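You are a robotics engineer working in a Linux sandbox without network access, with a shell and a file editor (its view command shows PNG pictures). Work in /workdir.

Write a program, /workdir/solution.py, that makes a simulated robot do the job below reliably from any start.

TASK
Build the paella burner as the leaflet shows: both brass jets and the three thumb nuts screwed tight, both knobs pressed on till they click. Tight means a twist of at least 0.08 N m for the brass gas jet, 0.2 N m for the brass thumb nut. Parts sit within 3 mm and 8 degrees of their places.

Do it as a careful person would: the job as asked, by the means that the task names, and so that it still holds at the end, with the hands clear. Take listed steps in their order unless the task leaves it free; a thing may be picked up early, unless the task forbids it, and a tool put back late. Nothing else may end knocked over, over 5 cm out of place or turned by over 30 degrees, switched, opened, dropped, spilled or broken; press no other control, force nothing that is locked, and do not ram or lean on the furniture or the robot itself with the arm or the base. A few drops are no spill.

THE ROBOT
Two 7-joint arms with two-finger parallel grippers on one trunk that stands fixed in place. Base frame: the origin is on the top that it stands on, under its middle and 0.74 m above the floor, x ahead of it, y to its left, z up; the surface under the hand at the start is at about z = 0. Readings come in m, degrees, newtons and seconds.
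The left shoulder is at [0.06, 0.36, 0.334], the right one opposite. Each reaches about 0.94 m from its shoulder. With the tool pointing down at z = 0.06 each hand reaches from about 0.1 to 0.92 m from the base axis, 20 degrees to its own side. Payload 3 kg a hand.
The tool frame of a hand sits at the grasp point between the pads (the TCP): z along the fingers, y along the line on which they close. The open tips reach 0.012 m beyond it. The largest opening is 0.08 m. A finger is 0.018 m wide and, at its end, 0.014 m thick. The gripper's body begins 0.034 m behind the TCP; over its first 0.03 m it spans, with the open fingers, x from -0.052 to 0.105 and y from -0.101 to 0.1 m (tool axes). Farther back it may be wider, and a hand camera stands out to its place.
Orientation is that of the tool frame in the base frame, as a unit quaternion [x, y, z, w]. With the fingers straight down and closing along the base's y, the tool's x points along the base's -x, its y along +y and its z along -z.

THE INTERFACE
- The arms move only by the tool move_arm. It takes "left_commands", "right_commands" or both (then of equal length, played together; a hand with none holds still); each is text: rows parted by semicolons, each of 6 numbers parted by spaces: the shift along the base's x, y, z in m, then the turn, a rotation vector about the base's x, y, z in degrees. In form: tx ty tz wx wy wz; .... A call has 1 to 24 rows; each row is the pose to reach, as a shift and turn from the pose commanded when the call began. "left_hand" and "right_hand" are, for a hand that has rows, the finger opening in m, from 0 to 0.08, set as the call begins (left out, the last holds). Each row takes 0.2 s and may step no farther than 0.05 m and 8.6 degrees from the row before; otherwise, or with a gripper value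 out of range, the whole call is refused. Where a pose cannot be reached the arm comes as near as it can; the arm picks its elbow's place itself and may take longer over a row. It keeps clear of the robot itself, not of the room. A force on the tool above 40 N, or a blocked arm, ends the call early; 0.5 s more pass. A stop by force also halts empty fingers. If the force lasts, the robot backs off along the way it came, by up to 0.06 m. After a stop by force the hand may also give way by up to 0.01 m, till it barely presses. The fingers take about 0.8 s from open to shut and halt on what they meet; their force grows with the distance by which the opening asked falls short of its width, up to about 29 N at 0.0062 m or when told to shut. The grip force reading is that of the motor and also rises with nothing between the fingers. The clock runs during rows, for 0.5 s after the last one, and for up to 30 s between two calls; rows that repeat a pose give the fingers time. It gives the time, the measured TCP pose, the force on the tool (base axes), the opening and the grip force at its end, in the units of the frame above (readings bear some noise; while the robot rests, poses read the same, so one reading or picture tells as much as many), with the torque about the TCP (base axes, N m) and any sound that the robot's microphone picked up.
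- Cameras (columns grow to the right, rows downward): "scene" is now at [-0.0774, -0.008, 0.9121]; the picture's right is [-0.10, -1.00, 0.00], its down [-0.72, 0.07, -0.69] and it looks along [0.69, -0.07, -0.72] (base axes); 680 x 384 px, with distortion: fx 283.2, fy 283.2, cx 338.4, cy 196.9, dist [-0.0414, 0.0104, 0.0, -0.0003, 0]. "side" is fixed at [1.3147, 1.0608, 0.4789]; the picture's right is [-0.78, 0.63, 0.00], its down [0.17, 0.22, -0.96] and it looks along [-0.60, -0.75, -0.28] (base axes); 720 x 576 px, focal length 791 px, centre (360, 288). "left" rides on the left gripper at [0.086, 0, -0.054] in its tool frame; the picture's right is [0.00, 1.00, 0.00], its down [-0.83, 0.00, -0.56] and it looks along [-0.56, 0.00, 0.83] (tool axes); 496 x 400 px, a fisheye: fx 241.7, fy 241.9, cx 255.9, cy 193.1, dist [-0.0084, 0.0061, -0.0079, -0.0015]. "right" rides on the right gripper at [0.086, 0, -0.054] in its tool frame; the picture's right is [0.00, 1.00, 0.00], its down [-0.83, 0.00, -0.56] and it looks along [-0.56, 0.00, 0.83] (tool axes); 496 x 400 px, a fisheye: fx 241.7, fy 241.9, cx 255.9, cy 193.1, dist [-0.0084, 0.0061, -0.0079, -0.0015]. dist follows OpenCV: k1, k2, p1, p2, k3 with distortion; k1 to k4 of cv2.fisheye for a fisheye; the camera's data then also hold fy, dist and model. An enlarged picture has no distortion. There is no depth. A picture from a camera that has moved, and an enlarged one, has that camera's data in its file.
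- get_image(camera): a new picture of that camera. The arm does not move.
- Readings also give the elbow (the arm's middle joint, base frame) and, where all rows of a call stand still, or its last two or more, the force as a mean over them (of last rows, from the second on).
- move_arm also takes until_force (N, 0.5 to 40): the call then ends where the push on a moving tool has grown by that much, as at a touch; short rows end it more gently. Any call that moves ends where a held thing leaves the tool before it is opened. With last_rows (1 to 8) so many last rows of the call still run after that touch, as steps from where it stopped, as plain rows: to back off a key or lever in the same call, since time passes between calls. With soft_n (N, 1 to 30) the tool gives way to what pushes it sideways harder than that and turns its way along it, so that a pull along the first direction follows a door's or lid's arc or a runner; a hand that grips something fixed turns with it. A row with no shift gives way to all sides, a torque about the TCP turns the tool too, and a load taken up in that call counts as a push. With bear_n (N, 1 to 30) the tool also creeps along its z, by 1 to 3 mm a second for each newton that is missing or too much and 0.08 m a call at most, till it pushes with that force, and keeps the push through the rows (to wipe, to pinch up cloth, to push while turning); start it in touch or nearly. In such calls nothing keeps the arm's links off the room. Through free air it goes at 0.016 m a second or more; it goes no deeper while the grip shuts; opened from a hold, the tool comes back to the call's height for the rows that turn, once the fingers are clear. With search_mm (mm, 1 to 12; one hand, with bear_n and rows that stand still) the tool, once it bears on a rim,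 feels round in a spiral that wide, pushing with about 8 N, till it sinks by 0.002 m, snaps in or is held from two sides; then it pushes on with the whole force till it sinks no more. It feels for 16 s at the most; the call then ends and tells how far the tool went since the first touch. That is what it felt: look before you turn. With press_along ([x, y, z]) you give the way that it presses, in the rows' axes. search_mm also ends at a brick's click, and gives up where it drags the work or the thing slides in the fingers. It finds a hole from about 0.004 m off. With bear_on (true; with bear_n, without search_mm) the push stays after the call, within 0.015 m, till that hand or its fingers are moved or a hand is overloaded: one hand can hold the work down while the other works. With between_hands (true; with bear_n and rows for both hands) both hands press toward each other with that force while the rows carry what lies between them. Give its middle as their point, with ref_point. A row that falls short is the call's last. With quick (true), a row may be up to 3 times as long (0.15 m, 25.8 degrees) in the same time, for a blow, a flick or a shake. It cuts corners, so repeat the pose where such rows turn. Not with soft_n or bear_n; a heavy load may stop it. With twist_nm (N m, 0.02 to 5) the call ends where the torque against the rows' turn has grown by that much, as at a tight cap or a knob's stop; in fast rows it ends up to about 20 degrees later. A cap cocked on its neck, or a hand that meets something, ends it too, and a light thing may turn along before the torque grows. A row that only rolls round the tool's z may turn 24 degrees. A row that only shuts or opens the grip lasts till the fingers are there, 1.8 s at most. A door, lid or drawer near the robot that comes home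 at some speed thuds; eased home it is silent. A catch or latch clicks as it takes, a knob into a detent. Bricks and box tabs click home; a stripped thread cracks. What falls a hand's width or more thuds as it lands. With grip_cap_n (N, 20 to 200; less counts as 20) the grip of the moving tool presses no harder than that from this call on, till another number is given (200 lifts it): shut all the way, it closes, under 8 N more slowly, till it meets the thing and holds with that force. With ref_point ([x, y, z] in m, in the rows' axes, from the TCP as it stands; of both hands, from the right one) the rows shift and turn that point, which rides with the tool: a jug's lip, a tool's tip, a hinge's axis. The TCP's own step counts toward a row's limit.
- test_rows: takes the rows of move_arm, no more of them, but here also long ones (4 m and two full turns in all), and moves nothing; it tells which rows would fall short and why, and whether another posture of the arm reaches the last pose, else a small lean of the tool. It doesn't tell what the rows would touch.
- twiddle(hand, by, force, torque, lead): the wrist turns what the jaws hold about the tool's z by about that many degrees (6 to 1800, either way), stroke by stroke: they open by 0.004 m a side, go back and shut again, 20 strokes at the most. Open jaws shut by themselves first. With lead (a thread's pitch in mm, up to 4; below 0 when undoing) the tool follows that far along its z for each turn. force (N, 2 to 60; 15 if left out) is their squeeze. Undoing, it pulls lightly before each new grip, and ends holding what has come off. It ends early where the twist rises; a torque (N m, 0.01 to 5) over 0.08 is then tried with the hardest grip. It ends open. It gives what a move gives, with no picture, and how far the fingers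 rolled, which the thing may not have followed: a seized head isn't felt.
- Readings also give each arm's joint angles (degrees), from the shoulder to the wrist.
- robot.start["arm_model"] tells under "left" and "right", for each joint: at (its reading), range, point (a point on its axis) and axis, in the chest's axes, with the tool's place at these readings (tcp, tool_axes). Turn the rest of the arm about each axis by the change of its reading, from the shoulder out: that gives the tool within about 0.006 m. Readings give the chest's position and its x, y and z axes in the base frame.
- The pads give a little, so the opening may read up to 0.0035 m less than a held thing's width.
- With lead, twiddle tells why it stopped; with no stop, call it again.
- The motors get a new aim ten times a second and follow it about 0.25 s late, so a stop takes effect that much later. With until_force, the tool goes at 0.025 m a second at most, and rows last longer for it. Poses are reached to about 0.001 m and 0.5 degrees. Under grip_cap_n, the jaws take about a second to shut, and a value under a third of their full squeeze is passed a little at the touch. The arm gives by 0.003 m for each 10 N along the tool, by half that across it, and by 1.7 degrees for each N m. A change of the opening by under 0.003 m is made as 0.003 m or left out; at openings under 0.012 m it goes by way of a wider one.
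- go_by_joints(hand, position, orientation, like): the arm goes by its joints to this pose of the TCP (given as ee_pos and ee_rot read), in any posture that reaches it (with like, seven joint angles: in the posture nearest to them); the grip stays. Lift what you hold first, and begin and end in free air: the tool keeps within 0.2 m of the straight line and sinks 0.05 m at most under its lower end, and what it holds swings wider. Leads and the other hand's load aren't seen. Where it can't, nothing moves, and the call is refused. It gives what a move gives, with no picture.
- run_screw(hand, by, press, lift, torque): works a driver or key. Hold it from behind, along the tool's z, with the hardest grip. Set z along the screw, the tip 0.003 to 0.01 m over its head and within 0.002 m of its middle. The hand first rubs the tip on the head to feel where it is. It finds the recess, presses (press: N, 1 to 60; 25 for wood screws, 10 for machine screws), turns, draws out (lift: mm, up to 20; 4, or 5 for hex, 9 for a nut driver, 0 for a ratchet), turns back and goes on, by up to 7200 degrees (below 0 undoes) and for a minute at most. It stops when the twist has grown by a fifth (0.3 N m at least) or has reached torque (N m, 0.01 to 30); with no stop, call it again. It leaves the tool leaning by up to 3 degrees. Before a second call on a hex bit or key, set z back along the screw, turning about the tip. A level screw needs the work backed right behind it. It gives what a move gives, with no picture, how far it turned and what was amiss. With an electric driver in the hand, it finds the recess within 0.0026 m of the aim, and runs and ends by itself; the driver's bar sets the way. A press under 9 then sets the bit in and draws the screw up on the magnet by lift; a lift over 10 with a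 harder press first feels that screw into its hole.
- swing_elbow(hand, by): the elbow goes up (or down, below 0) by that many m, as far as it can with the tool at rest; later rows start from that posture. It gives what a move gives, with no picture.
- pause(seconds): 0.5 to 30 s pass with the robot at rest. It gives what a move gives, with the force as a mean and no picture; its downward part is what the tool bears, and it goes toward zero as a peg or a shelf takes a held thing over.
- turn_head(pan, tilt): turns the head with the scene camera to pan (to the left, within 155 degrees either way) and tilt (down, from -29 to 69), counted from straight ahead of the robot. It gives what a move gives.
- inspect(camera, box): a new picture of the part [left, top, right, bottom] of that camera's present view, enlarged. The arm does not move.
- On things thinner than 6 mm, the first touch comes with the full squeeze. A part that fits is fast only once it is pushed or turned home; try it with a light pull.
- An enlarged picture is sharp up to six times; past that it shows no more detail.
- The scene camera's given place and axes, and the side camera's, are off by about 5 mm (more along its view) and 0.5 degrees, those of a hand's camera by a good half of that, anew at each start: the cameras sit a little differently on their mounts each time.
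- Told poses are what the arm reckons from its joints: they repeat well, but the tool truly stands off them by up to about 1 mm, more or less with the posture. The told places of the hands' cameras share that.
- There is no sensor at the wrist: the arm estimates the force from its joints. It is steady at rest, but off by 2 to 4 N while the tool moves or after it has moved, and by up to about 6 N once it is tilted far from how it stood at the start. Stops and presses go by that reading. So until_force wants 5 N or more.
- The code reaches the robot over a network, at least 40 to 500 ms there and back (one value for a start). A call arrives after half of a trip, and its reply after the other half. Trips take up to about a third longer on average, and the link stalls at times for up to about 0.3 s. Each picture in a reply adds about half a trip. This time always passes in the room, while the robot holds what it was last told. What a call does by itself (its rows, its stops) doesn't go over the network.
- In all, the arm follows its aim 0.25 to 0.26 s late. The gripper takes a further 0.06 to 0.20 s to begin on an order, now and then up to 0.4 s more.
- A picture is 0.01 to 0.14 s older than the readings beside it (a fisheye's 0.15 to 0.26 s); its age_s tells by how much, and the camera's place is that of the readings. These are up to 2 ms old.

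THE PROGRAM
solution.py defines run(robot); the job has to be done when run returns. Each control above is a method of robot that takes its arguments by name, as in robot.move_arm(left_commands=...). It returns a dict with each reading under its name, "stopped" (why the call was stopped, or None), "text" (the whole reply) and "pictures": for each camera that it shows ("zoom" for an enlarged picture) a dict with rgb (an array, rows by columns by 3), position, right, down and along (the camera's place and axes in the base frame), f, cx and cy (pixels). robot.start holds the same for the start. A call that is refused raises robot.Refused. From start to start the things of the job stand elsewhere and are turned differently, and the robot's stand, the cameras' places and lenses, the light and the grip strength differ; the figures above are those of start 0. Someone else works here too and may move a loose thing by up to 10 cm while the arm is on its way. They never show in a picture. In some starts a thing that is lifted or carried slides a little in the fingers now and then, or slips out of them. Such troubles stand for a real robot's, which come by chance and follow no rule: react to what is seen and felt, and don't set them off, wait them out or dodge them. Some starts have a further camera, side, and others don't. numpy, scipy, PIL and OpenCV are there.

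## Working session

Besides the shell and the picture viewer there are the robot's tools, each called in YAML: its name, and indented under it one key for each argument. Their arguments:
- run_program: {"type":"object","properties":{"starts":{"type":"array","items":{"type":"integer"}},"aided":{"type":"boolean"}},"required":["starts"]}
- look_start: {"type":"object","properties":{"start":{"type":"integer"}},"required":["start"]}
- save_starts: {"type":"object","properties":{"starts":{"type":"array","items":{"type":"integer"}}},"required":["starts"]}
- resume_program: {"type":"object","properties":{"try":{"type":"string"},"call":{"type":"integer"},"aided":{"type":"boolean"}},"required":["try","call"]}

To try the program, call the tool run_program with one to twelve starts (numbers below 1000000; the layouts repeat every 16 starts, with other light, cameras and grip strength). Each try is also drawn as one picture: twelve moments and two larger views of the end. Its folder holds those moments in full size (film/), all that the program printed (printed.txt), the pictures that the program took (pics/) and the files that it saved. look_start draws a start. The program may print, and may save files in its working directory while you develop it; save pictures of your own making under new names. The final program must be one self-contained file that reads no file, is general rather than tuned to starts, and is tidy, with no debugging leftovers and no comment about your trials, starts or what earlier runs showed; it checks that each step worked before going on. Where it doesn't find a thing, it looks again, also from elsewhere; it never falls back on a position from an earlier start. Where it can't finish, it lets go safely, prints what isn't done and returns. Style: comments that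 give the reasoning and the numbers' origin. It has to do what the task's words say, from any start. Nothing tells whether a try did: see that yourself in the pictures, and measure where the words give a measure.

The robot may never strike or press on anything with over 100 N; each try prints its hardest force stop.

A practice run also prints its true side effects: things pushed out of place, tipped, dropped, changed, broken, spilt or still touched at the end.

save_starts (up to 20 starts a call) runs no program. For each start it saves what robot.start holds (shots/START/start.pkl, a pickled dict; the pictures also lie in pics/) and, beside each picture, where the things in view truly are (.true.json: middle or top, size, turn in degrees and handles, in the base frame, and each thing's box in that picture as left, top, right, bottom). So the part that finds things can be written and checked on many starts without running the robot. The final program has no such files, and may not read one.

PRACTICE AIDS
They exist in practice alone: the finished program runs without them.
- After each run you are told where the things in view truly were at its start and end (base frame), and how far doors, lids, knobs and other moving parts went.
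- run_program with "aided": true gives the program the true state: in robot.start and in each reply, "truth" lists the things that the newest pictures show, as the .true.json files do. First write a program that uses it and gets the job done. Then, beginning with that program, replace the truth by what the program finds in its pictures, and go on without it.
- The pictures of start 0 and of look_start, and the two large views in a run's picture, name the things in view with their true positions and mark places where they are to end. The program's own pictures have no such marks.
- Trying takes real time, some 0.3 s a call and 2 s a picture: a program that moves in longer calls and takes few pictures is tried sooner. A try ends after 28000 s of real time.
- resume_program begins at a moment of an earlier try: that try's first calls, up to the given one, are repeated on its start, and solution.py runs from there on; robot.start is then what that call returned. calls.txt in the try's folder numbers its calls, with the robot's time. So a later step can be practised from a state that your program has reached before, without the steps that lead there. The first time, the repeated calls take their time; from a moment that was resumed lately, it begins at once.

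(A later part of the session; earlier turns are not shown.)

```bash
cd /workdir/src; cat c_arm.py; sed -n 1,330p d_job.py
```

```text
# --------------------------------------------------------------------------------------- an arm

class Snag(Exception):
    """A step went wrong; it is begun anew from what can be seen."""


# The hand's outline as boxes (x from, x to, |y| from, |y| to, lowest z), which are open upward
# as the hand comes from above. A finger's |y| counts from its pad.
FINGER_BOXES = np.array([(-9, 9, 0, 14, -12), (-11, 11, 0, 27, 9)], float)
PALM_BOXES = np.array([(-26, 26, 0, 103, 35), (-33, 33, 0, 103, 52), (0, 54, 0, 18, 45),
                       (-107, 0, 0, 18, 49)], float)


def clearance(hand, grasp, cloud):
    """The least gap between the cloud and a hand that opens and shuts for this grasp."""
    shut, wide = grasp.width, grasp.wide
    points = apply(inv(hand), cloud)
    # What lies lower than the fingertips, or inside the part between them, is never in the way.
    x, y, z = points[(points[:, 2] > -14) & (norm(points[:, :2], axis=1) > shut / 2)].T
    boxes = np.r_[FINGER_BOXES + (0, 0, shut / 2, wide / 2, 0), PALM_BOXES].T[..., None]
    gaps = (np.maximum(boxes[0] - x, x - boxes[1]), np.maximum(boxes[2] - abs(y), abs(y) - boxes[3]),
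            boxes[4] - z)
    return np.sqrt((np.maximum(gaps, 0) ** 2).sum(0).min(initial=1e4))


@functools.cache
def hand_cloud(width):
    """Points that fill the last 100 mm of a hand as it lets go of a thing that wide."""
    boxes = np.r_[FINGER_BOXES + (0, 0, width / 2, width / 2 + 4, 0), PALM_BOXES]
    half = [np.stack(np.meshgrid(*(np.linspace(a, b, int(b - a) // 5 + 2) for a, b in
                                   (box[:2], box[2:4], (box[4], 88)))), -1).reshape(-1, 3)
            for box in boxes]
    return np.concatenate(half + [points * (1, -1, 1) for points in half])


class Arm:
    def __init__(self, robot, side):
        self.robot, self.side = robot, side
        self.sign = 1 if side == 'left' else -1
        self.shoulder = np.array([60, 360 * self.sign])
        self.heard, self.asked, self.calibrated = '', None, False
        self.note(robot.start)
        self.aim = self.pose            # where the present command makes the hand settle
        self.lens = robot.start['pictures'][side]
        self.told_mount = inv(self.pose) @ self.camera_in(self.lens)
        self.mount = self.told_mount.copy()

    @staticmethod
    def camera_in(picture):
        camera = frame(1000 * np.array(picture['position']))
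        axes = np.c_[picture['right'], picture['down'], picture['along']]
        camera[:3, :3] = Rotation.from_matrix(axes).as_matrix()
        return camera

    def note(self, reply):
        self.pose = frame(1000 * np.array(reply[self.side + '_ee_pos']))
        self.pose[:3, :3] = Rotation.from_quat(reply[self.side + '_ee_rot']).as_matrix() * (-1, 1, -1)
        self.opening = 1000 * reply[self.side + '_grip_width']
        self.joints = reply[self.side + '_joint angles']
        self.heard += ''.join(line for line in reply['text'].splitlines() if line.startswith('heard'))

    @property
    def clicked(self):
        """Whether a clip was heard since the hand last took a part."""
        return 'snap' in self.heard or 'click' in self.heard

    def call(self, name, **arguments):
        try:
            reply = getattr(self.robot, name)(**arguments)
        except self.robot.Refused as refusal:
            raise Snag(f'{name} was refused: {refusal}') from None
        if self.side + '_ee_pos' in reply:
            self.note(reply)
        return reply

    def wrist(self, hand):
        """The wrist's distance and bearing from the shoulder, and the last joint's angle."""
        out = apply(hand, np.array((0, 0, 210)))[:2] - self.shoulder
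        bearing = np.degrees(np.arctan2(out[1], out[0]))
        # That joint counts from the forearm, which slopes down by about 50 degrees.
        x, y, _ = polar(1, bearing, -1.2) @ hand[:3, :3]
        return norm(out), bearing, wrap(45 - self.sign * np.degrees(np.arctan2(y, x))) - 45

    def ease(self, hand):
        """How far the pose lies within the arm's limits, in mm or degrees; below 0 it is outside."""
        distance, _, roll = self.wrist(hand)
        # With the fingers down the arm reaches 800 mm; its last joint runs from -209 to 119.
        return min((785 - distance) / 3, distance - 250, roll + 205, 115 - roll)

    def swing(self, start, goal):
        """The turn from one pose to the other, the way round that the last joint allows."""
        (_, b0, r0), (_, b1, r1) = self.wrist(start), self.wrist(goal)
        about = b1 - b0 + self.sign * (r1 - r0)
        return about + wrap(yaw_of(goal) - yaw_of(start) - about)

    def lift_elbow(self):
        """The elbow creeps sideways from move to move. With the upper arm forward it can be undone."""
        if self.joints[1] > 10 and abs(self.joints[2]) > 15:
            self.call('swing_elbow', hand=self.side, by=0.3)
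            self.aim = self.pose

    @property
    def twisted(self):
        """Whether upper arm or forearm has rolled so far that it limits the reach, or may hit things."""
        return max(abs(self.joints[2]), abs(self.joints[4])) > 45

    def straighten(self, goal):
        """Goes to a goal high over the table, in the plain posture with the elbow up."""
        tool = Rotation.from_matrix(goal[:3, :3] * (-1, 1, -1))
        self.call('go_by_joints', hand=self.side, position=(goal[:3, 3] / 1000).tolist(),
                  orientation=tool.as_quat().tolist(), like=[0, 5, 0, 105, 0, 72, -55])
        self.aim = self.pose

    def play(self, poses, opening=None, **options):
        """Runs through the poses. Returns why the robot stopped early, or None."""
        if opening not in (None, self.asked):
            options[self.side + '_hand'], self.asked = opening / 1000, opening
        for first in range(0, len(poses), 22):
            chunk, start = poses[first:first + 22], self.aim
            rows = [np.r_[(pose - start)[:3, 3] / 1000, rotvec(pose @ inv(start))] for pose in chunk]
            options[self.side + '_commands'] = '; '.join(
                ' '.join(f'{value:.5f}' for value in row) for row in rows)
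            stopped = self.call('move_arm', **options)['stopped']
            self.aim = self.pose if stopped else chunk[-1]
            if stopped:
                self.asked = None if self.asked else self.asked     # it may have halted the fingers
                return stopped
        return None

    def line(self, goal, step):
        """The poses of a straight move. A row may turn by 8.6 degrees, or roll by 24."""
        start, swing = self.aim, self.swing(self.aim, goal)
        shift, lean = (goal - start)[:3, 3], lean_of(goal) - lean_of(start)
        rolls = norm(shift) < 2 and norm(lean) < 0.5
        count = max(norm(shift) / step, (abs(swing) + norm(lean)) / (20 if rolls else 8), 1)
        return [frame(start[:3, 3] + s * shift, yaw_of(start) + s * swing, lean_of(start) + s * lean)
                for s in np.linspace(0, 1, int(np.ceil(count)) + 1)[1:]]

    def move(self, goal, step=45, settle=False, opening=None, guard=None):
        """A move through free air; guard is the force (N) at which it gives up."""
        # The arm follows 0.25 s late and a picture is as old again: three more rows cover both.
        poses = self.line(goal, step) + [goal] * (3 if settle else 0)
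        stopped = self.play(poses, opening, **({'until_force': guard} if guard else {}))
        if stopped:
            raise Snag(f'the {self.side} hand was stopped: {stopped}')
        miss = (self.pose - goal)[:3, 3]
        if norm(miss) > 8:
            raise Snag(f'the {self.side} hand fell short by {norm(miss):.0f} mm')
        if settle:
            # Friction scatters the resting place by 0.3 mm, so only a part of the miss is bias.
            self.aim = nudged(goal, 0.3 * np.r_[miss, rotvec(self.pose @ inv(goal))], frame(goal[:3, 3]))

    def feel(self, goal, force, step=1.5):
        """Moves slowly toward the goal, till the force has grown by that much. True at a touch."""
        start = self.aim
        if not self.play(self.line(goal, step), until_force=force):
            return False
        # After such a stop the command stays on its line, as far along it as the hand got.
        way = (goal - start)[:3, 3] / norm((goal - start)[:3, 3])
        self.aim = frame(way * (way @ (self.pose - start)[:3, 3])) @ start
        return True

    def grip(self, opening):
        self.play([self.aim], opening)

    def look(self, point, radius):
        """An enlarged picture of what lies within radius of the point."""
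        local = apply(inv(self.pose @ self.mount), point)
        across = np.linalg.svd(local[None])[2][1:]
        rays = local + np.array([polar(radius, a)[:2] for a in range(0, 360, 30)]) @ across
        off_axis = np.arctan2(norm(rays[:, :2], axis=1), rays[:, 2])
        pixels = (rays[:, :2] * (self.lens['f'] * off_axis / norm(rays[:, :2], axis=1))[:, None]
                  + (self.lens['cx'], self.lens['cy']))
        size = np.array(self.lens['rgb'].shape[1::-1]) - 1
        low = np.clip(pixels.min(0), 0, size - 40)
        high = np.clip(pixels.max(0), low + 40, size)
        picture = self.call('inspect', camera=self.side,
                            box=[int(v) for v in (*low, *high)])['pictures']['zoom']
        # The picture's axes are given more finely than the hand's own reading.
        hand = self.camera_in(picture) @ inv(self.told_mount)
        hand[:3, 3] = self.pose[:3, 3]
        return View(picture, hand, self.mount, self.opening)


# -------------------------------------------------------------------------------------- the job

TALLEST = 101       # the top of a mounted pan rest
TRAY = 4            # the height of a tray's floor
HOVER = 35          # from this far above its grasp the hand sees a part well and touches nothing
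# The share of an outline that lies on edges is 0.7 or more for a thing in plain view, and up to
# 0.55 for a look-alike. Where the thing is known to be, less will do.
PLAIN, SURE, GOOD = 0.73, 0.62, 0.42
# The base stands in the middle of the table, which is 1110 wide and begins, beyond the leaflet,
# at x = 345. Views down on these spots, whose y counts from the base, cover it.
STATIONS = np.array([(x, y) for y in (0, -200, 200, -400, 400) for x in (450, 630)])
# Where the hands meet: in easy reach of both, and so high that a level palm clears everything.
MEETING = (520, 0, 270)
# The leaflet stands on an easel whose foot ends before x = 335 and which leans back by 30 degrees.
EASEL = np.array([(335 - 0.58 * z, y, z) for z in range(0, 270, 10) for y in range(-450, 400, 10)])


@dataclass(eq=False)
class Part:
    kind: Kind
    pose: np.ndarray            # on the table; in the hand's or the base's frame if held or built
    view: View = None           # the last view from above that showed it
    quality: float = 1

    @property
    def middle(self):
        return apply(self.pose, self.kind.shape.middle)

    @property
    def cloud(self):
        return apply(self.pose, self.kind.shape.cloud)

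    @property
    def stance(self):
        return max(self.kind.stances, key=lambda stance: stance[2, :3] @ self.pose[2, :3])

    @property
    def fallen(self):
        return self.stance is not self.kind.stances[0]

    @property
    def grasps(self):
        return self.kind.holds if self.fallen else self.kind.grasps


@dataclass
class Plan:
    merit: float
    arm: Arm
    part: Part
    grasp: Grasp
    target: np.ndarray          # in the base's frame
    seat: int = None            # None where the part is only set down on the way
    onward: Grasp = None        # by which the other hand is to take a fallen part over
    fastened: bool = False
    doubted: bool = False       # a look for it on its seat has failed once

    @property
    def gripped(self):
        """Whether the shut fingers stand as far apart as they should; the pads give by 3.5 mm."""
        return max(self.grasp.width - 4, 0.5) < self.arm.opening < self.grasp.width + 2.5


def best_of(plans):
    return max(filter(None, plans), key=lambda plan: plan.merit, default=None)


def misfit(kind, pose, goal):
    """How far the feet and the top are from where they belong."""
    points = np.array([*kind.feet, (0, 0, 2 * kind.shape.middle[2])])
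    return norm(apply(pose, points) - apply(goal, points), axis=1).max()


def meeting(arm, hold, grasp):
    """The part's pose at which the two hands on it lean alike, each toward its own side."""
    first, second = hold.pose[:3, 2], grasp.pose[:3, 2]
    side = arm.sign * (first - second) / norm(first - second)
    up = first + second - 0.01 * arm.sign * hold.pose[:3, 1]    # the last is for opposed hands
    ahead = np.cross(side, up) / norm(np.cross(side, up))
    pose = frame(MEETING)
    pose[:3, :3] = ahead, side, np.cross(ahead, side)
    return pose @ frame(-hold.pose[:3, 3])


def shy(kind, grasp):
    """Where a hand takes a part over. A round one is short, so it gets less of it than usual."""
    return backed(grasp.pose, 4 * kind.round)


class Job:
    def __init__(self, robot):
        self.arms = [Arm(robot, 'right'), Arm(robot, 'left')]
        self.base = None
        self.loose, self.built = [], {}         # built is keyed by (kind, seat)
        self.held = None                        # the plan under way, once its part is in the hand
        self.placed = None                      # the same, once the part was left on its seat
        self.hints = []                         # where parts went missing
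        self.swept = False                      # all the table was seen since one went missing
        self.trays = []                         # outlines of floor that is known to be flat
        self.snags = 0                          # since the last part went in
        self.bumps = []                         # where a hand was when it came to one of them

    # ------------------------------------------------------------------------- what is where

    def bodies(self, but=None):
        """(shape, pose) of everything that stands on the table."""
        poses = [(part, self.base @ part.pose) for part in self.built.values()]
        poses += [(part, part.pose) for part in self.loose]
        return [(BASE_SHAPE, self.base)] + [(part.kind.rough, pose)
                                            for part, pose in poses if part is not but]

    def cloud(self, near, radius, but=None):
        points = np.concatenate([EASEL] + [apply(pose, shape.cloud)
                                           for shape, pose in self.bodies(but)])
        return points[norm(points[:, :2] - near[:2], axis=1) < radius]

    def open_seats(self, kind):
        return [seat for seat in range(len(kind.seats)) if (kind, seat) not in self.built]

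    def missing(self, kind):
        return len(self.open_seats(kind)) - sum(part.kind is kind for part in self.loose)

    @property
    def due(self):
        """The kinds that are still to go in."""
        return [kind for kind in KINDS if self.open_seats(kind)]

    @property
    def lacking(self):
        """The kinds with parts at unknown places, the large first: they hide and mimic the small."""
        return sorted(filter(self.missing, KINDS), key=lambda kind: -kind.shape.radius)

    @property
    def centre(self):
        """The y of the table's middle."""
        return 0 if self.base is None else self.base[1, 3]

    def holds(self, arm):
        return self.held is not None and self.held.arm is arm

    def nearer_arm(self, spot):
        return min(self.arms, key=lambda arm: norm(arm.shoulder - spot[:2]))

    # ------------------------------------------------------------------------- getting about

    def rise(self, arm):
        """Lifts the hand straight up till it and its load are above everything; gives that height."""
        load = self.held.part.cloud if self.holds(arm) else np.zeros((1, 3))
        height = TALLEST + 17 + max(12, -(load @ arm.aim[2, :3]).min())
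        if arm.aim[2, 3] < height - 2:
            arm.move(raised(arm.aim, height - arm.aim[2, 3]), step=25)
        return height

    def park(self, arm):
        """Takes the hand out of the other's way, but not beyond the table: other things stand there."""
        y = arm.shoulder[1] if self.base is None else self.centre + 500 * arm.sign
        # Any nearer to the shoulder, the elbow would have to swing out.
        home = frame((620, y, 400), -45 * arm.sign)
        if norm((arm.aim - home)[:3, 3]) > 10:
            self.rise(arm)
            if arm.play(arm.line(home, 45)):
                raise Snag(f'the {arm.side} hand was stopped on its way out')
            if arm.twisted or norm((arm.pose - home)[:3, 3]) > 8:
                arm.straighten(home)

    def travel(self, arm, goal, opening=None):
        """Up, across and down to the goal, with the other hand out of the way."""
        self.park(self.arms[arm is self.arms[0]])
        if norm((goal - arm.aim)[:2, 3]) > 5 or abs(arm.swing(arm.aim, goal)) > 5:
            drop = self.rise(arm) - goal[2, 3]
            arm.lift_elbow()
            if arm.twisted:
                self.park(arm)
            if drop < 2:
                arm.move(goal, settle=True, opening=opening)
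                return
            arm.move(raised(goal, drop), opening=opening)
        if goal[2, 3] < arm.aim[2, 3]:
            arm.move(goal, step=5, settle=True, opening=opening, guard=12)
        else:
            arm.move(goal, step=15, settle=True, opening=opening)

    def overlook(self, arm, spot, height, radius, aside=45):
        """A view from above; aside turns the hand from the middle of its last joint's range."""
        out = np.clip(spot[:2], (390, self.centre - 470), (740, self.centre + 470)) - arm.shoulder
        at = arm.shoulder + out * min(1, 740 / norm(out))
        yaw = np.degrees(np.arctan2(out[1], out[0])) + arm.sign * (aside - 45)
        self.travel(arm, frame((*at, height), yaw), opening=80)
        return arm.look(np.array((*spot[:2], 15)), radius)

    # ------------------------------------------------------------------------ finding things

    @staticmethod
    def candidates(view, shape, colour, stances, spot, radius, step):
        """The poses around the spot that match the view, the best first and no two alike."""
        shifts = np.mgrid[-radius:radius:step, -radius:radius:step, :1].reshape(3, -1).T
        found = []
        for stance in stances:
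            pose = frame((*spot[:2], 0)) @ stance
            scores = view.match(shape, pose, shifts, step, colour=colour)
            for _ in range(6):
                best = scores.argmax()
                found.append((scores[best], frame(shifts[best]) @ pose))
                scores[norm(shifts - shifts[best], axis=1) < 12] = 0
        chosen = []
        for score, pose in sorted(found, key=lambda item: -item[0]):
            if score > 0.35 and not any(
                    norm((pose - other)[:3, 3]) < 8 and norm(rotvec(pose @ inv(other))) < 20
                    for other in chosen):
                chosen.append(pose)
                yield pose

    def find_base(self):
        """Looks where the base was last, or straight ahead, and then all around that."""
        stances = [frame(yaw=yaw) for yaw in range(0, 360, 5)]
        for spot in [(520, 0) if self.base is None else self.base[:2, 3], *STATIONS[:6]]:
            arm = min(self.arms, key=lambda arm: (self.holds(arm), norm(arm.shoulder - spot)))
            view = self.overlook(arm, spot, 320, 260)
            starts = [] if self.base is None else [frame((*self.base[:2, 3], 0), yaw_of(self.base))]
            found = self.candidates(view, BASE_SHAPE, 'blue', stances, spot, 160, 5)
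            for pose in itertools.chain(starts, itertools.islice(found, 3)):
                load = [(part.kind.shape, pose @ part.pose) for part in self.built.values()]
                pose, quality = fit(BASE_SHAPE, pose, [view], (5, 5, 3, 0.5, 0.5, 3), (8, 5, 3, 2, 1), load)
                if (quality or 0) > SURE:
                    self.base = frame((*pose[:2, 3], 0), yaw_of(pose))
                    return
        raise Snag('the base was not found')

    def calibrate(self, arm):
        """Finds how the camera really sits on the hand, from views of the base all round."""
        views = [self.overlook(arm, self.base[:2, 3], height, radius, aside)
                 for height, radius, aside in ((250, 190, 105), (140, 130, 35), (250, 190, -35),
                                               (140, 130, -105))]
        base, quality = fit(BASE_SHAPE, self.base, views, (5, 5, 0.01, 0.01, 0.01, 2),
                            (8, 5, 3, 2, 1.2, 0.8, 0.8), mount_spread=(3, 3, 3, 0.5, 0.5, 0.5))
        if (quality or 0) < SURE:
            arm.mount[:] = arm.told_mount
            raise Snag(f'the {arm.side} camera could not be calibrated')
        self.base, arm.calibrated = base, True

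    def measure_loose(self, kind, pose, views, reach, but=None, rises=(0,), askew=False):
        """Fits a part that rests by itself; None if too little shows, False if it is not there."""
        others = self.bodies(but)
        if askew or pose[2, 2] < np.cos(np.radians(2.5)):
            spread = [4, 4, 4, 6, 6, 6]             # it may lean on a tray's rim or on another part
        else:
            pose, spread = frame(pose[:3, 3], yaw_of(pose)), [3, 3, 2, 0.5, 0.5, 3]
        if kind.round:
            spread[5] = 1e-6
        pose, quality = best_fit(kind.rough, [raised(pose, rise) for rise in rises], views, spread,
                                 (reach, reach * 0.6, 1.5), others, axes=pose)
        if quality and kind.key:
            pose = max((pose @ twin for twin in kind.twins), key=lambda twin: views[-1].match(
                kind.key, twin, np.zeros((1, 3)), 1.5, [(kind.rough, twin)])[0])
        pose, quality = fit(kind.shape, pose, views, spread, (1.5, 1, 0.7), others, axes=pose)
        if quality is None:
            return None
        colour = max(view.colour_shares(kind.shape, pose, kind.colour, others)[1] for view in views)
        return Part(kind, pose, views[-1], quality) if quality > GOOD and colour > 0.4 else False

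    def vacant(self, shape, pose):
        """Whether the shape lies on the table, and clear of all that is known."""
        x, y, _ = apply(pose, shape.middle)
        known = cKDTree(self.cloud(pose[:3, 3], 250))
        return (345 < x < 780 and abs(y - self.centre) < 555
                and (known.query(apply(pose, shape.cloud))[0] < 2.5).mean() < 0.1)

    def convincing(self, part, views):
        """Whether a part that was not known shows plainly, in its colour, at a place of its own."""
        kind = part.kind
        shares = [view.colour_shares(kind.shape, part.pose, kind.colour, self.bodies())
                  for view in views]
        # Straight edges are all about, so a part that has them is held to a higher standard.
        return (part.quality > (SURE if kind.round else PLAIN) and self.vacant(kind.rough, part.pose)
                and any(seen > 0.6 and coloured > 0.8 for seen, coloured in shares))

    def detect(self, kind, views, spot, radius):
        """Adds the unknown parts of this kind. Two views also tell how a fallen one lies."""
        thorough, found = len(views) > 1, []
        for k, stance in enumerate(kind.stances if thorough else kind.stances[:1]):
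            alike = abs(stance[2, 2]) > 0.99 and (kind.round or kind.rough is not kind.shape)
            turned = [frame((0, 0, TRAY), yaw_of(self.base) + yaw) @ stance
                      for yaw in range(0, 360, 360 if alike else 5)]
            for view in views:
                poses = self.candidates(view, kind.rough, kind.colour, turned, spot, radius, 2.5)
                for pose in itertools.islice((p for p in poses if self.vacant(kind.rough, p)), 10):
                    found.append(self.measure_loose(kind, pose, views, 6 if thorough else 3.5,
                                                    askew=thorough))
        # In doubt, a part stands upright.
        for part in sorted(filter(None, found), key=lambda part: 0.05 * part.fallen - part.quality):
            if self.missing(kind) and self.convincing(part, views):
                self.loose.append(part)

    def miss(self, spot):
        self.hints.append(spot[:2])
        self.swept = False

    def forget(self, part):
        self.loose.remove(part)
        self.miss(part.middle)

    def survey(self, arm, spot, height=220, radius=150, asides=(45,)):
        """Looks down on the spot: checks the known parts there, and seeks the missing ones."""
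        views = [self.overlook(arm, spot, height, radius, aside) for aside in asides]
        for part in list(self.loose):
            showing = [view for view in views if view.shows(part.middle, margin=20)]
            seen = self.measure_loose(part.kind, part.pose, showing, 3, but=part) if showing else None
            if seen:
                part.pose, part.view = seen.pose, seen.view
            elif seen is False:
                self.forget(part)
        for kind in self.lacking:
            self.detect(kind, views, spot, radius * 1.2)

    def find_parts(self, kind):
        """Looks where parts went missing and then all over; again, if none of this kind is left."""
        both, stations = (-90, 45), STATIONS + (0, self.centre)
        hints, self.hints = self.hints, []
        for spot in hints[::-1][:3]:
            if self.lacking:
                self.survey(self.nearer_arm(spot), spot, asides=both)
        for spot in stations:
            if self.lacking and not self.swept:
                self.survey(self.nearer_arm(spot), spot)
        for spot in stations:
            if self.missing(kind) == len(self.open_seats(kind)):
                self.survey(self.nearer_arm(spot), spot, asides=both)
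        self.swept = True
```

```bash
cd /workdir/src; sed -n 330,810p d_job.py
```

```text
        self.swept = True
        if not self.trays:
            # A tray is convex, so it is flat all over the hull of the parts that lie on it.
            sides = [[part.cloud[:, :2] for part in self.loose
                      if sign * apply(inv(self.base), part.middle)[1] > 0] for sign in (-1, 1)]
            self.trays = [ConvexHull(np.concatenate(side)) for side in sides if side]

    # ------------------------------------------------------------------------------ planning

    def rate(self, arm, part, pose):
        """For each grasp on the part at this pose, the hand's least margin to things and limits."""
        kind = part.kind
        watch = apply(pose, kind.shape.middle)
        cloud = self.cloud(watch, 130 + kind.shape.radius, part)
        floor = min(TRAY, apply(pose, kind.shape.corners)[:, 2].min())
        merits = []
        for grasp in part.grasps:
            hand = pose @ grasp.pose
            merit = min(arm.ease(hand), 7, 35 - norm(lean_of(hand)))
            if merit > 0 and (hand_cloud(grasp.width) @ hand[2, :3]).min() + hand[2, 3] < floor + 1:
                merit = 0
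            if merit > 0:
                merit = min(merit, clearance(hand, grasp, cloud) - 1)
            if merit > 0:
                # It counts for half where something tall stands between the camera and the part,
                # and for a third each time that a hand has come to grief there.
                eye = (backed(hand, HOVER) @ arm.mount)[:3, 3]
                way = (watch - eye) / norm(watch - eye)
                ahead = cloud[(cloud - watch) @ way < -20]
                blind = norm(np.cross(ahead - eye, way), axis=1).min(initial=99) < 8
                bumps = sum(norm((bump - hand)[:2, 3]) < 12 and abs(bump[:3, 1] @ hand[:3, 1]) > 0.9
                            for bump in self.bumps)
                merit *= (1 - abs(arm.wrist(hand)[2]) / 2000) / 2 ** blind / 3 ** bumps
            merits.append(merit)
        return np.array(merits)

    def pair(self, arm, part, goal, seat=None):
        """The best way for the arm to take the part to the goal, a pose on the table."""
        kind, grasps = part.kind, part.grasps
        if self.held:
            taking = np.array([7.0 * (self.holds(arm) and grasp is self.held.grasp)
                               for grasp in grasps])
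        else:
            taking = self.rate(arm, part, part.pose)
        if seat is not None:
            taking *= [grasp.firm for grasp in grasps]
        if taking.max() <= 0:
            return None
        placing = self.rate(arm, part, goal)
        if kind.screws and seat is not None:
            # The hand needs room to turn it by 60 degrees from there.
            placing = np.min([np.roll(placing, k) for k in range(7)], axis=0)
        i, j = np.indices((len(taking), len(placing)))
        least = np.minimum(taking[i], placing[j])
        merits = (least > 0) * (least + (taking[i] + placing[j]) / 20)
        if kind.round and not part.fallen:
            merits *= 10 * (i - j) % kind.symmetry == 0
        else:
            merits *= (i == j) * (1 - i // 2 / 20)      # the first grasps are the best balanced
        i, j = np.unravel_index(merits.argmax(), merits.shape)
        if merits[i, j] <= 0:
            return None
        target = inv(self.base) @ goal @ grasps[j].pose @ inv(grasps[i].pose)
        # All else being equal, the hand on the part's own side does it.
        return Plan(merits[i, j] * (1.15 if arm is self.nearer_arm(part.middle) else 1), arm, part,
                    grasps[i], target, seat)

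    def righting_plan(self, part):
        """One hand takes a fallen part as it lies, and the other takes it over by its top."""
        kind, plans = part.kind, []
        for arm, other in (self.arms, self.arms[::-1]):
            for hold, taking in zip(kind.holds, self.rate(arm, part, part.pose)):
                cloud = apply(hold.pose, hand_cloud(hold.width))
                for grasp in kind.grasps if taking > 0 else ():
                    pose = meeting(arm, hold, grasp)
                    room = min(clearance(shy(kind, grasp), grasp, cloud) - 1, 7,
                               arm.ease(pose @ hold.pose) / 3, other.ease(pose @ grasp.pose) / 3)
                    if room > 0:
                        plans.append(Plan(room * taking / 7 * (1 if grasp.firm else 0.7), arm, part,
                                          hold, inv(self.base) @ part.pose, onward=grasp))
        return best_of(plans)

    def direct_plan(self, parts):
        """The best way to bring one of these parts to the first seat in reach, or to right one."""
        kind = parts[0].kind
        for seat in self.open_seats(kind):
            plan = best_of(self.pair(arm, part, self.base @ kind.seats[seat], seat)
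                           for part in parts for arm in self.arms if not part.fallen)
            if plan:
                return plan
        return best_of(self.righting_plan(part) for part in parts if part.fallen and not self.held)

    def berths(self, part):
        """Free poses for the part, spread over the trays; first those far from things and rims."""
        kind, found, chosen = part.kind, [], []
        around = cKDTree(np.vstack([self.cloud(self.base[:2, 3], 900, part)[:, :2]]
                                   + [bump[:2, 3] for bump in self.bumps]))
        for tray in self.trays:
            (x0, y0), (x1, y1) = tray.min_bound, tray.max_bound
            grid = np.mgrid[x0:x1:10, y0:y1:10].reshape(2, -1).T
            normals, offsets = tray.equations[:, :2], tray.equations[:, 2]
            for yaw in range(0, 360, 360 if kind.round and not part.fallen else 45):
                pose = frame(yaw=yaw_of(self.base) + yaw) @ part.stance
                points = apply(pose, kind.shape.cloud)[:, :2]
                points = points[np.unique(np.round(points / 6), axis=0, return_index=True)[1]]
                insets = -(grid @ normals.T + (points @ normals.T).max(0) + offsets).max(1)
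                # The hull ends at the parts, some way inside the rim: 6 mm more is still flat.
                spots, insets = grid[insets > -6], insets[insets > -6]
                rooms = around.query(spots[:, None] + points)[0].min(1)
                found += [(min(room, 70) + min(inset, 30), yaw, spot, pose)
                          for room, inset, spot in zip(rooms, insets, spots) if room > 8]
        for _, yaw, spot, pose in sorted(found, key=lambda berth: -berth[0]):
            if all(yaw != other or norm(spot - there) > 50 for other, there in chosen):
                chosen.append((yaw, spot))
                yield frame((*spot, TRAY)) @ pose

    def shift_plan(self, part, worth=lambda goal: 7):
        """A good way to set the part down at a berth; worth gives a berth's own merit."""
        best = None
        for goal in self.berths(part):
            plan = best_of(self.pair(arm, part, goal) for arm in self.arms)
            if plan:
                plan.merit = min(plan.merit, worth(goal))
                best = best_of((best, plan)) if plan.merit > 0 else best
            if best and best.merit > 2.5:
                break
        return best

    def onward_merit(self, part, pose):
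        start, part.pose = part.pose, pose
        plan = self.direct_plan([part])
        part.pose = start
        return plan.merit if plan else 0

    def plan(self, kind):
        parts = [part for part in self.loose if part.kind is kind]
        if not parts:
            self.snags += 3                     # another search of the whole table promises little
            raise Snag(f'no {kind.name} was found')
        plan = self.direct_plan(parts)
        # Where no hand can do it in one go, the part is first set down at a better spot.
        for part in parts:
            plan = plan or self.shift_plan(part, functools.partial(self.onward_merit, part))
        # Where no hand can take it at all, what stands nearest to the palm's place is moved away.
        palm = (*parts[0].middle[:2], TRAY + 45)
        gaps = {other: norm(other.cloud - palm, axis=1).min() for other in self.loose}
        for other in sorted(gaps, key=gaps.get):
            if other is not parts[0] and gaps[other] < 70:
                plan = plan or self.shift_plan(other, lambda goal: norm((goal[:3, 3] - palm)[:2]) - 120)
        if not plan:
            for part in parts:
                self.forget(part)
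            raise Snag(f'no hand can get a {kind.name} to its place')
        return plan

    # ------------------------------------------------------------------------------ handling

    def fetch(self, kind):
        self.find_parts(kind)
        plan = self.plan(kind)
        # Somebody may have moved things since they were last seen.
        self.survey(plan.arm, plan.part.middle, 190, 125, (-90, 45) if plan.part.fallen else (45,))
        self.find_parts(kind)
        self.pick(self.plan(kind))

    def pick(self, plan):
        arm, part, kind = plan.arm, plan.part, plan.part.kind
        self.travel(arm, backed(part.pose @ plan.grasp.pose, HOVER), opening=plan.grasp.wide)
        # Together with the view from above, this one gives the height too.
        views = [part.view] if part.view and part.view.mount is arm.mount else []
        views.append(arm.look(part.middle, kind.shape.radius + 10))
        measure = functools.partial(self.measure_loose, kind, views=views[-1:], reach=3, but=part,
                                    rises=(0, 2, -2, 4, -4))
        seen = measure(part.pose)
        if kind.round:
            # From afar its ends look alike. From here, the wrong end fits worse by 0.13 or more.
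            flipped = measure(part.pose @ frame(2 * kind.shape.middle, 0, (180, 0, 0)))
            if flipped and flipped.quality > 0.08 + (seen.quality if seen else SURE):
                part.pose = flipped.pose
                raise Snag(f'the {kind.name} lies the other way round')
        seen = seen and self.measure_loose(kind, seen.pose, views, 1.5, part)
        if not seen:
            self.forget(part)
            raise Snag(f'the {kind.name} is no longer where it was seen')
        part.pose = seen.pose
        self.take(plan, part.pose @ plan.grasp.pose, part.pose)
        self.loose.remove(part)
        arm.move(raised(arm.aim, 15), step=5)

    def take(self, plan, hand, pose):
        """Goes straight in to that pose of the hand, and grips the part, which is at the other."""
        arm, part = plan.arm, plan.part
        arm.move(backed(hand, 25), step=5, guard=12)
        arm.move(hand, step=4, settle=True, guard=10)
        arm.grip(0)
        if not plan.gripped:
            raise Snag(f'the fingers closed to {arm.opening:.1f} mm on the {part.kind.name}')
        part.pose = inv(arm.pose) @ pose
        part.pose[1, 3] -= (part.pose @ plan.grasp.pose)[1, 3]     # the pads have centred it
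        self.held, arm.heard = plan, ''

    def hand_over(self):
        """Passes a fallen part to the other hand, which then holds it the right way up."""
        old = self.held
        giver, part, kind, grasp = old.arm, old.part, old.part.kind, old.onward
        taker = self.arms[giver is self.arms[0]]
        self.travel(giver, meeting(giver, old.grasp, grasp) @ old.grasp.pose)
        taker.move(backed(giver.pose @ part.pose @ grasp.pose, 130), opening=grasp.wide)
        views = []
        for distance in (110, HOVER + 10):
            taker.move(backed(giver.pose @ part.pose @ grasp.pose, distance), step=15, settle=True)
            views.append(taker.look(apply(giver.pose, part.middle), kind.shape.radius + 12))
            self.measure_held(views, giver.pose, [(gripper_shape(giver.opening), giver.pose)])
        # If no better place turns up, it is stood up where it lay.
        spot = apply(self.base @ old.target, kind.shape.middle)[:2]
        plan = Plan(0, taker, part, grasp, inv(self.base) @ frame((*spot, TRAY)) @ kind.stances[0])
        pose = giver.pose @ part.pose
        self.take(plan, pose @ shy(kind, grasp), pose)
        self.draw_back()
        if self.held:
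            self.held = self.direct_plan([part]) or self.shift_plan(part) or plan

    def set_down(self):
        plan = self.held
        arm, part = plan.arm, plan.part
        down = self.base @ plan.target @ inv(part.pose)
        self.travel(arm, raised(down, 25))
        arm.feel(raised(down, -10), 6, step=2.5)
        arm.grip(plan.grasp.wide)
        part.pose, part.view = self.base @ plan.target, None
        self.loose.append(part)
        self.held = None

    @staticmethod
    def look_at_seat(arm, kind, goal, lift):
        """A wide and a close view of a part that hangs lift above its goal."""
        middle = apply(raised(goal, lift / 2), kind.shape.middle)
        feet = apply(raised(goal, lift / 2 + 8), np.array(kind.feet))
        local = apply(inv(arm.pose @ arm.mount), feet)
        foot = feet[np.argmax(local[:, 2] / norm(local, axis=1))]
        return [arm.look(middle, max(80, kind.shape.radius + 15)), arm.look(foot, 24 + lift / 3)]

    def measure_base(self, views, load):
        others = self.bodies()[1:] + [load]
        base, quality = fit(BASE_SHAPE, frame((*self.base[:2, 3], 0), yaw_of(self.base)), views,
                            (3, 3, 1, 0.1, 0.1, 1), (5, 3, 1.8, 1, 0.7), others)
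        if (quality or 0) < GOOD:
            raise Snag('the base is not where it was')
        self.base = base

    def measure_held(self, views, hand, others=()):
        part, kind = self.held.part, self.held.part.kind
        # It lies flat against the pads, but may have slid down or swung about the line between them.
        starts = [nudged(hand @ part.pose, (0, 0, -slide, 0, swing, 0), hand)
                  for swing in (0, 5, -5, 10, -10) for slide in (0, 3, 6, 9)]
        spread = (0.7, 0.5, 2, 2, 3, 1e-6 if kind.round else 2)
        pose, quality = best_fit(kind.shape, starts, views, spread, (2.5, 1.5, 1, 0.7, 0.6), others,
                                 axes=hand)
        if quality < SURE:
            raise Snag(f'the {kind.name} is not seen in the hand')
        part.pose = inv(hand) @ pose

    def line_up(self):
        """Brings the held part right over its seat. Gives the hand's pose with the part seated."""
        plan = self.held
        arm, part, kind = plan.arm, plan.part, plan.part.kind
        lift = kind.entry + 10
        self.travel(arm, raised(self.base @ plan.target @ inv(part.pose), lift))
        for _ in range(4):
            if not plan.gripped:
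                raise Snag(f'the {kind.name} has left its place between the fingers')
            views = self.look_at_seat(arm, kind, self.base @ plan.target, lift)
            self.measure_held(views, views[0].hand)
            self.measure_base(views, (kind.shape, views[0].hand @ part.pose))
            goal = self.base @ plan.target
            seated = goal @ inv(part.pose) @ inv(views[0].hand) @ arm.pose
            if misfit(kind, views[0].hand @ part.pose, raised(goal, lift)) < 4:
                return seated
            arm.move(raised(seated, lift), step=5, settle=True, guard=12)
        raise Snag(f'the {kind.name} does not stay still over its seat')

    def insert(self):
        """Lowers the held part onto its seat, and lets go."""
        plan = self.held
        arm, kind = plan.arm, plan.part.kind
        seated = self.line_up()
        arm.move(raised(seated, kind.entry + 3), step=3, settle=True, guard=8)
        arm.feel(raised(seated, -1.5), 6)
        if (arm.pose - seated)[2, 3] > kind.catch + 2 and plan.gripped:
            # It stands on the rim of its hole or on the tip of its pin.
            arm.play([arm.aim] * 2, bear_n=8, search_mm=3)
            arm.aim = arm.pose
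        aside, gap = norm((arm.pose - seated)[:2, 3]), (arm.pose - seated)[2, 3]
        print('gap', gap, (arm.pose - seated)[:2, 3])
        if gap > kind.catch + 2 or aside > 3.2:
            raise Snag(f'the {kind.name} stopped {gap:.1f} mm above and {aside:.1f} mm beside its seat')
        arm.grip(plan.grasp.wide)
        self.held, self.placed = None, plan

    def secure(self):
        """Looks at the part that was left on its seat, and fastens it or counts it as built."""
        plan = self.placed
        arm, kind = plan.arm, plan.part.kind
        hand = self.base @ plan.target @ plan.grasp.pose
        self.travel(arm, raised(hand, HOVER + 20 * plan.doubted), opening=plan.grasp.wide)
        views = self.look_at_seat(arm, kind, self.base @ plan.target, 0)
        self.measure_base(views, (kind.shape, self.base @ plan.target))
        goal = self.base @ plan.target
        heights = [0 if plan.fastened else kind.catch, 0, kind.entry / 2, kind.entry]
        pose, quality = best_fit(kind.shape, [raised(goal, height) for height in heights], views,
                                 (1, 1, 3, 2, 2, 1e-6 if kind.round else 2), (3, 2, 1.2, 0.8, 0.6),
                                 self.bodies())
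        gap = np.clip((pose - goal)[2, 3], 0, kind.catch)
        print('check', kind.name, 'gap %.1f misfit %.1f q %.2f' % ((pose - goal)[2, 3], misfit(kind, pose, raised(goal, gap)), quality))
        if quality < GOOD or misfit(kind, pose, raised(goal, gap)) > 2.8:
            if plan.doubted:
                self.placed = None
                self.miss(pose[:3, 3])
                if quality > GOOD:
                    self.loose.append(Part(kind, pose))
            plan.doubted = True
            raise Snag(f'the {kind.name} is not seen in its place')
        # Without the click, a knob is only taken to be home if it is well below its catch.
        if not kind.catch or plan.fastened and gap < (1.5 if kind.screws or arm.clicked else 0.6):
            self.built[kind, plan.seat] = Part(kind, plan.target)
            self.placed, self.snags, self.bumps = None, 0, []
        else:
            self.snags += plan.fastened
            (self.screw if kind.screws else self.press)(plan, gap)
            plan.fastened = True

    def screw(self, plan, gap):
        """Turns a part down its thread, in strokes as long as the room around it allows."""
        arm, kind = plan.arm, plan.part.kind
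        seated = self.base @ plan.target @ plan.grasp.pose
        middle = seated[:3, 3]
        cloud = self.cloud(middle, 150)

        def free(yaw):
            hand = frame(middle, yaw)
            return arm.ease(hand) > 0 and clearance(hand, plan.grasp, cloud) > 1.5

        # The plan has left room for 60 degrees.
        first = yaw_of(seated)
        last = first - 50
        while first - last < 230 and free(last - 5) and free(last - 10):
            last -= 5
        while first - last < 230 and free(first + 5) and free(first + 10):
            first += 5
        print('sector', first, last)
        arm.move(raised(seated, gap), step=4, guard=10)
        lead = (first - last) / 360                 # a stroke's way down a thread of 1 mm pitch
        # The wrist's estimate of the twist drifts by 0.1 N m, too much to go by. But the rim has
        # corners, and these spread the jaws only if the part stands fast against the hardest grip.
        # One more stroke then passes the peak, of about 0.2 N m on a jet and 0.4 N m on a nut:
        # twice what the task asks.
        fast = False
        for height in np.arange(gap, -3, -lead):
            start = middle + (0, 0, max(height, 0))
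            arm.move(frame(start, first))
            arm.grip(0)
            if not plan.gripped:
                raise Snag(f'the {kind.name} has come off its thread')
            widths = [arm.opening]
            for share in [1] if fast or height > 0 else np.arange(1, 10) / 9:
                arm.move(frame(start - (0, 0, share * (lead + 0.3)), first + share * (last - first)))
                widths.append(arm.opening)
            arm.grip(plan.grasp.wide)
            if height < 1: print('stroke %.1f' % height, np.array(widths))
            if fast:
                arm.move(seated)
                return
            fast = height <= 0 and (widths - np.minimum.accumulate(widths)).max() > 0.25
        raise Snag(f'the {kind.name} does not get tight')

    def press(self, plan, gap):
        """Presses a knob home with the shut fingertips, harder each time till it is heard to snap."""
        arm = plan.arm
        top = apply(self.base @ plan.target, 2 * plan.part.kind.shape.middle)
        hand = frame(top + (0, 0, 12), yaw_of(arm.aim))
        arm.grip(0)
        # The arm gives by up to 0.4 mm for each N. A call ends at 40 N, but only 0.25 s later,
        # so the last and faster push gets to the 45 N that the stiffest clip may need.
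        for force, step in ((30, 1), (36, 1), (39, 2)):
            arm.move(raised(hand, gap + 4), step=5)
            arm.feel(raised(hand, -4 - 0.5 * force), force, step)
            if arm.clicked:
                break
        arm.move(raised(hand, 15), step=5)

    # ------------------------------------------------------------------------- step by step

    def advance(self):
        """Takes the next step, whichever that is."""
        blind = [arm for arm in self.arms if not arm.calibrated]
        if self.base is None:
            self.find_base()
        elif blind:
            self.calibrate(blind[0])
            # The trays lie to either side of the base.
            self.survey(blind[0], self.base[:2, 3] + (25, 310 * blind[0].sign), 290, 190)
        elif self.placed:
            self.secure()
        elif not self.held:
            self.fetch(self.due[0])
        elif self.held.onward:
            self.hand_over()
        elif self.held.seat is None:
            self.set_down()
        else:
            self.insert()

    def draw_back(self):
        """Sees what the hands still hold, and takes them out of the work."""
        plan = self.held
        if plan and plan.arm.opening < 0.5:
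            self.held = None
            self.miss(plan.arm.pose[:3, 3])
            hand = self.base @ plan.target @ plan.grasp.pose
            if plan.seat is not None and norm((plan.arm.pose - hand)[:2, 3]) < 8:
                self.placed = plan              # it may have dropped right onto its seat
        for arm in sorted(self.arms, key=self.holds):
            if not self.holds(arm):
                if arm.asked == 0:
                    arm.grip(min(arm.opening + 8, 80))
                if norm(lean_of(arm.aim)) > 15:
                    arm.move(backed(arm.aim, 50), step=10)
            self.rise(arm)

    def recover(self):
        # Low down and beside the base, a hand may have met something that is not known of.
        self.bumps += [arm.pose for arm in self.arms
                       if arm.pose[2, 3] < TALLEST and abs(arm.pose[1, 3] - self.centre) > 170]
        self.draw_back()
        if self.held or self.placed or self.snags > 1 or not self.trays:
            self.find_base()
        plan = self.held
        # A held part gets two more tries in this grasp, and is then put down and taken afresh.
        again = plan and plan.gripped and self.snags % 3
        if plan and not (again and plan.onward):
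            self.held = (again and plan.seat is not None and self.direct_plan([plan.part])
                         or self.shift_plan(plan.part) or plan)

    def build(self):
        # A part takes three to six steps; the limit ends a round of steps that leads nowhere.
        troubled = False
        for _ in range(250):
            if not self.due or self.snags > 8:
                break
            try:
                self.recover() if troubled else self.advance()
                troubled = False
            except Snag as snag:
                print(f'Trying again: {snag}.')
                troubled = True
                self.snags += 1

    def finish(self):
        """Puts down what is still held, takes the hands clear and tells what is left undone."""
        try:
            self.draw_back()
            if self.held:
                self.held = self.shift_plan(self.held.part) or self.held
                self.set_down()
            for arm in self.arms:
                self.park(arm)
        except Snag as snag:
            print(f'The hands are not clear: {snag}.')
        undone = [f'{len(self.open_seats(kind))} x {kind.name}' for kind in self.due]
        print('Not done: ' + ', '.join(undone) if undone else 'The burner is built.')


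def run(robot):
    job = Job(robot)
    job.build()
    job.finish()
```

```bash
cd /workdir; cat dev/x6.py; cat dev/lib.py; cat dev/ov.py; cat dev/log.sh; ls runs | tail -30; diff src_v4/a_shapes.py src/a_shapes.py
```

```text
# close views at pick: quality of the fit as believed, and with the ends swapped
exec(open('/workdir/dev/lib.py').read())
import collections
res=collections.defaultdict(list)
for r in sorted(glob.glob('/workdir/runs/03[01]_start*')):
    F=fits(r)
    for i,f in enumerate(F):
        if f['name'] in ('air collar','thumb nut','knob') and f['who'].startswith('measure_loose/pick') and len(f['views'])==1 and f['reaches'][-1]==0.7:
            kind=K[f['name']]; v=load(r,f['views'][0],f['mount']); others=[(SH[s],T) for s,T in f['others'] if s]
            job=Job.__new__(Job); job.bodies=lambda but=None: others
            flip=frame(2*kind.shape.middle*(0,0,1),0,(180,0,0))
            q=[job.measure_loose(kind,f['pose']@e,[v],3,None,rises=(0,2,-2,4,-4)) for e in (np.eye(4),flip)]
            q=[p.quality if p else 0 for p in q]
            st='up' if f['pose'][2,2]>0.7 else 'down' if f['pose'][2,2]<-0.7 else 'side'
            res[f['name'],st].append(q)
            if st!='up' or q[0]-q[1]<0.08: print(r[-10:],f['name'],f['views'],st,np.round(q,2))
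for k,v in res.items():
    v=np.array(v); print(k,len(v),np.percentile(v[:,0],[0,50,100]),np.percentile(v[:,1],[0,50,100]),np.percentile(v[:,0]-v[:,1],[0,10,50]))
import pickle, sys, glob, time, json
import numpy as np
from PIL import Image, ImageDraw
for f in ('a_shapes','b_vision','c_arm','d_job'):
    exec(compile(open('/workdir/src/%s.py'%f).read(), '/workdir/src/%s.py'%f, 'exec'))
np.set_printoptions(precision=2, suppress=True, linewidth=200)
K={k.name:k for k in KINDS}
SH={'base':BASE_SHAPE}
for k in KINDS:
    SH[k.name]=k.shape
    if k.rough is not k.shape: SH[k.name+'~']=k.rough
def show(T): return '(%.2f %.2f %.2f) yaw %.2f lean (%.2f %.2f)' % (*T[:3, 3], yaw_of(T), *lean_of(T)[:2])
def rdir(r): return r if r.startswith('/') else glob.glob('/workdir/runs/%s*'%r)[0]
def load(r,n,mount=None):
    d=pickle.load(open('%s/v%04d.pkl'%(rdir(r),n),'rb'))
    v=View(d['picture'],d['hand'],d['mount'] if mount is None else mount,d['opening']); v.n=n; v.d=d
    return v
def fits(r): return pickle.load(open(rdir(r)+'/fits.pkl','rb'))
def draw(v,items,scale=2,gamma=0.7,others=(),label=None):
    im=Image.fromarray((255*(v.rgb/255.)**gamma).astype(np.uint8)); im=im.resize((int(im.width*scale),int(im.height*scale)),Image.BICUBIC)
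    d=ImageDraw.Draw(im)
    cols=[(255,0,0),(0,255,0),(255,0,255),(0,255,255),(255,255,0),(255,128,0)]
    for i,(s,T) in enumerate(items):
        p,_=v.outline(s,T,list(others)+[x for j,x in enumerate(items) if j!=i and x[0] is not s],4)
        for u,w in (v.project(p)[0]+0.5)*scale: d.ellipse((u-.8,w-.8,u+.8,w+.8),fill=cols[i%6])
    d.text((3,3),label or 'v%d'%v.n,fill=(255,255,0))
    return im
def sheet(ims,cols=2,out='/workdir/dev/m.png'):
    w=max(i.width for i in ims); h=max(i.height for i in ims)
    W=Image.new('RGB',(w*min(cols,len(ims)),h*((len(ims)+cols-1)//cols)))
    for k,i in enumerate(ims): W.paste(i,((k%cols)*w,(k//cols)*h))
    W.save(out)
class FakeArm(Arm):
    def __init__(self, side, a):
        self.side=side; self.sign = 1 if side == 'left' else -1
        self.shoulder = np.array([60, 360 * self.sign]); self.aim,self.mount,self.told_mount,self.lens=a; self.pose=self.aim
def job_at(r,n):
    s=pickle.load(open('%s/c%04d.pkl'%(rdir(r),n),'rb'))
    job=Job.__new__(Job); job.arms=[FakeArm(x,a) for x,a in zip(('right','left'),s['arms'])]
    job.base = s['base']; job.trays=[ConvexHull(p) for p in s.get('trays',[])]; job.hints = s['hints']; job.held=job.placed=None; job.snags=0; job.bumps=[]; job.swept=True
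    job.loose = [Part(K[n], T) for n, T in s['loose']]; job.built = {(K[n], i): Part(K[n], T) for (n, i), T in s['built'].items()}
    return job
# ov.py RUN SCALE COLS a,b c,d ...   each group: fit numbers drawn on the views of the first;  vN: a plain view
exec(open('/workdir/dev/lib.py').read())
r=sys.argv[1]; scale=float(sys.argv[2]); cols=int(sys.argv[3]); ims=[]
for g in sys.argv[4:]:
    if g.startswith('v'):
        ims.append(draw(load(r,int(g[1:])),[],scale)); continue
    F=fits(r); fs=[F[int(x)] for x in g.split(',')]
    for n in fs[0]['views']:
        v=load(r,n,fs[0]['mount'])
        ims.append(draw(v,[(SH[f['name']],f['pose']) for f in fs],scale,others=[(SH[s],T) for s,T in fs[0]['others'] if s and s not in [f['name'] for f in fs]],label='v%d fit %s'%(n,g)))
sheet(ims,cols)
#!/bin/bash
# log.sh RUN [lines]: the printed log without plain moves
f=$(ls -d /workdir/runs/$1* | head -1)/log.txt; [ -f $f ] || f=${f%log.txt}printed.txt
sed 's/move_arm //; s/; the commanded pose[^]]*//' $f | grep -Ev '^\[[0-9]+ [0-9]+s\] (left|right) \{.*\[\]$' | grep -v 'measure_loose/pick' | cut -c1-${W:-190}
026_start13
026_start14
026_start15
026_start16
026_start17
026_start6
026_start7
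026_start8
026_start9
027_start1
028_start11
029_start12
030_start18
030_start19
030_start20
030_start21
030_start22
030_start23
030_start24
030_start25
030_start26
030_start27
030_start28
030_start29
031_start2
031_start3
031_start4
031_start5
031_start6
031_start7
219,223c219,226
< NUT_SHAPE = Shape([lathe([(8, 0), (8, 3.5), (11.6, 3.5), (12.6, 4.7), (12.6, 13.8), (11.5, 15),
<                           (4.15, 15), (3.33, 14.2), (3.33, 8)], sides=36)], slack=0.003)
< KNOB_SHAPE = Shape([lathe([(15.9, 0), (14.9, 19), (12.7, 21)], sides=36)], slack=0.008, play=0.5)
< COLLAR_SHAPE = Shape([lathe([(12.5, 0), (16, 0), (16.5, 0.5), (16.5, 36.5), (16, 37), (13.5, 37),
<                              (12.5, 36)], sides=36, closed=True)], slack=0.002)
---
> NUT_SHAPE = Shape([lathe([(3.33, 0.8), (4.15, 0), (7.4, 0), (8, 0.6), (8, 3.5), (11.6, 3.5),
>                           (12.6, 4.7), (12.6, 13.8), (11.5, 15), (4.15, 15), (3.33, 14.2)],
>                          sides=36, closed=True)], slack=0.003)
> KNOB_SHAPE = Shape([lathe([(3.6, 12), (3.6, 0.9), (4.5, 0), (15.9, 0), (14.9, 19), (12.7, 21)],
>                           sides=36)], slack=0.008, play=0.5)
> # The collar is the same either way up: its air holes lie at half height.
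> COLLAR_SHAPE = Shape([lathe([(12.5, 1), (13.5, 0), (16, 0), (16.5, 0.5), (16.5, 36.5), (16, 37),
>                              (13.5, 37), (12.5, 36)], sides=36, closed=True)], slack=0.002)
282,283c285,289
< def rolling(radius, height):
<     """A round part on its side is taken near its foot, which leaves its top for the other hand."""
---
> def rolling(radius, height, inverted=None):
>     """A round part on its side, or upside down, is taken by its foot, at these heights of the TCP.
> 
>     That leaves its top for the other hand.
>     """
285,286c291,297
<     return {'falls': [(0, -90, 0)],
<             'holds': holds(at, 0, (0, 90, 0), 2 * radius) + holds(at, 0, (0, 112, 0), 2 * radius)}
---
>     falls = [(0, -90, 0)]
>     fallen = holds(at, 0, (0, 90, 0), 2 * radius) + holds(at, 0, (0, 112, 0), 2 * radius)
>     if inverted is not None:
>         falls.append((180, 0, 0))
>         for yaw in range(0, 180, 20):
>             fallen += holds((0, 0, inverted), yaw, (180, 0, 0), 2 * radius)
>     return {'falls': falls, 'holds': fallen}
289c300
< def ring_kind(name, stud, ports):
---
> def ring_kind(name, stud, ports, light):
293,294c304,308
<     return Kind(name, shape, 'dark', [frame((0, 0, 35), bearing)], 12,
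<                 both_ways((radius, 0, 26.5), 90, 30),
---
>     # A light ring can be moved by its round tube too.
>     grasps = both_ways((radius, 0, 26.5), 90, 30)
>     for angle in range(60, 301, 30) if light else ():
>         grasps += both_ways(polar(radius, angle, 26.5), angle + 90, 18.5, firm=False)
>     return Kind(name, shape, 'dark', [frame((0, 0, 35), bearing)], 12, grasps,
337,338c351,352
<     ring_kind('small ring', STUDS[0], 28),
<     ring_kind('large ring', STUDS[1], 61),
---
>     ring_kind('small ring', STUDS[0], 28, light=True),
>     ring_kind('large ring', STUDS[1], 61, light=False),
341c355
<          all_round(16.5, 24), symmetry=10, catch=5.5, screws=True, **rolling(12, 3)),
---
>          all_round(16.5, 24), symmetry=10, catch=5.5, screws=True, **rolling(12, 3, 0.5)),
344c358
<          all_round(18, 30.5), symmetry=10, catch=1.5, **rolling(15.3, 4)),
---
>          all_round(18, 30.5), symmetry=10, catch=1.5, **rolling(15.3, 4, 3)),
```

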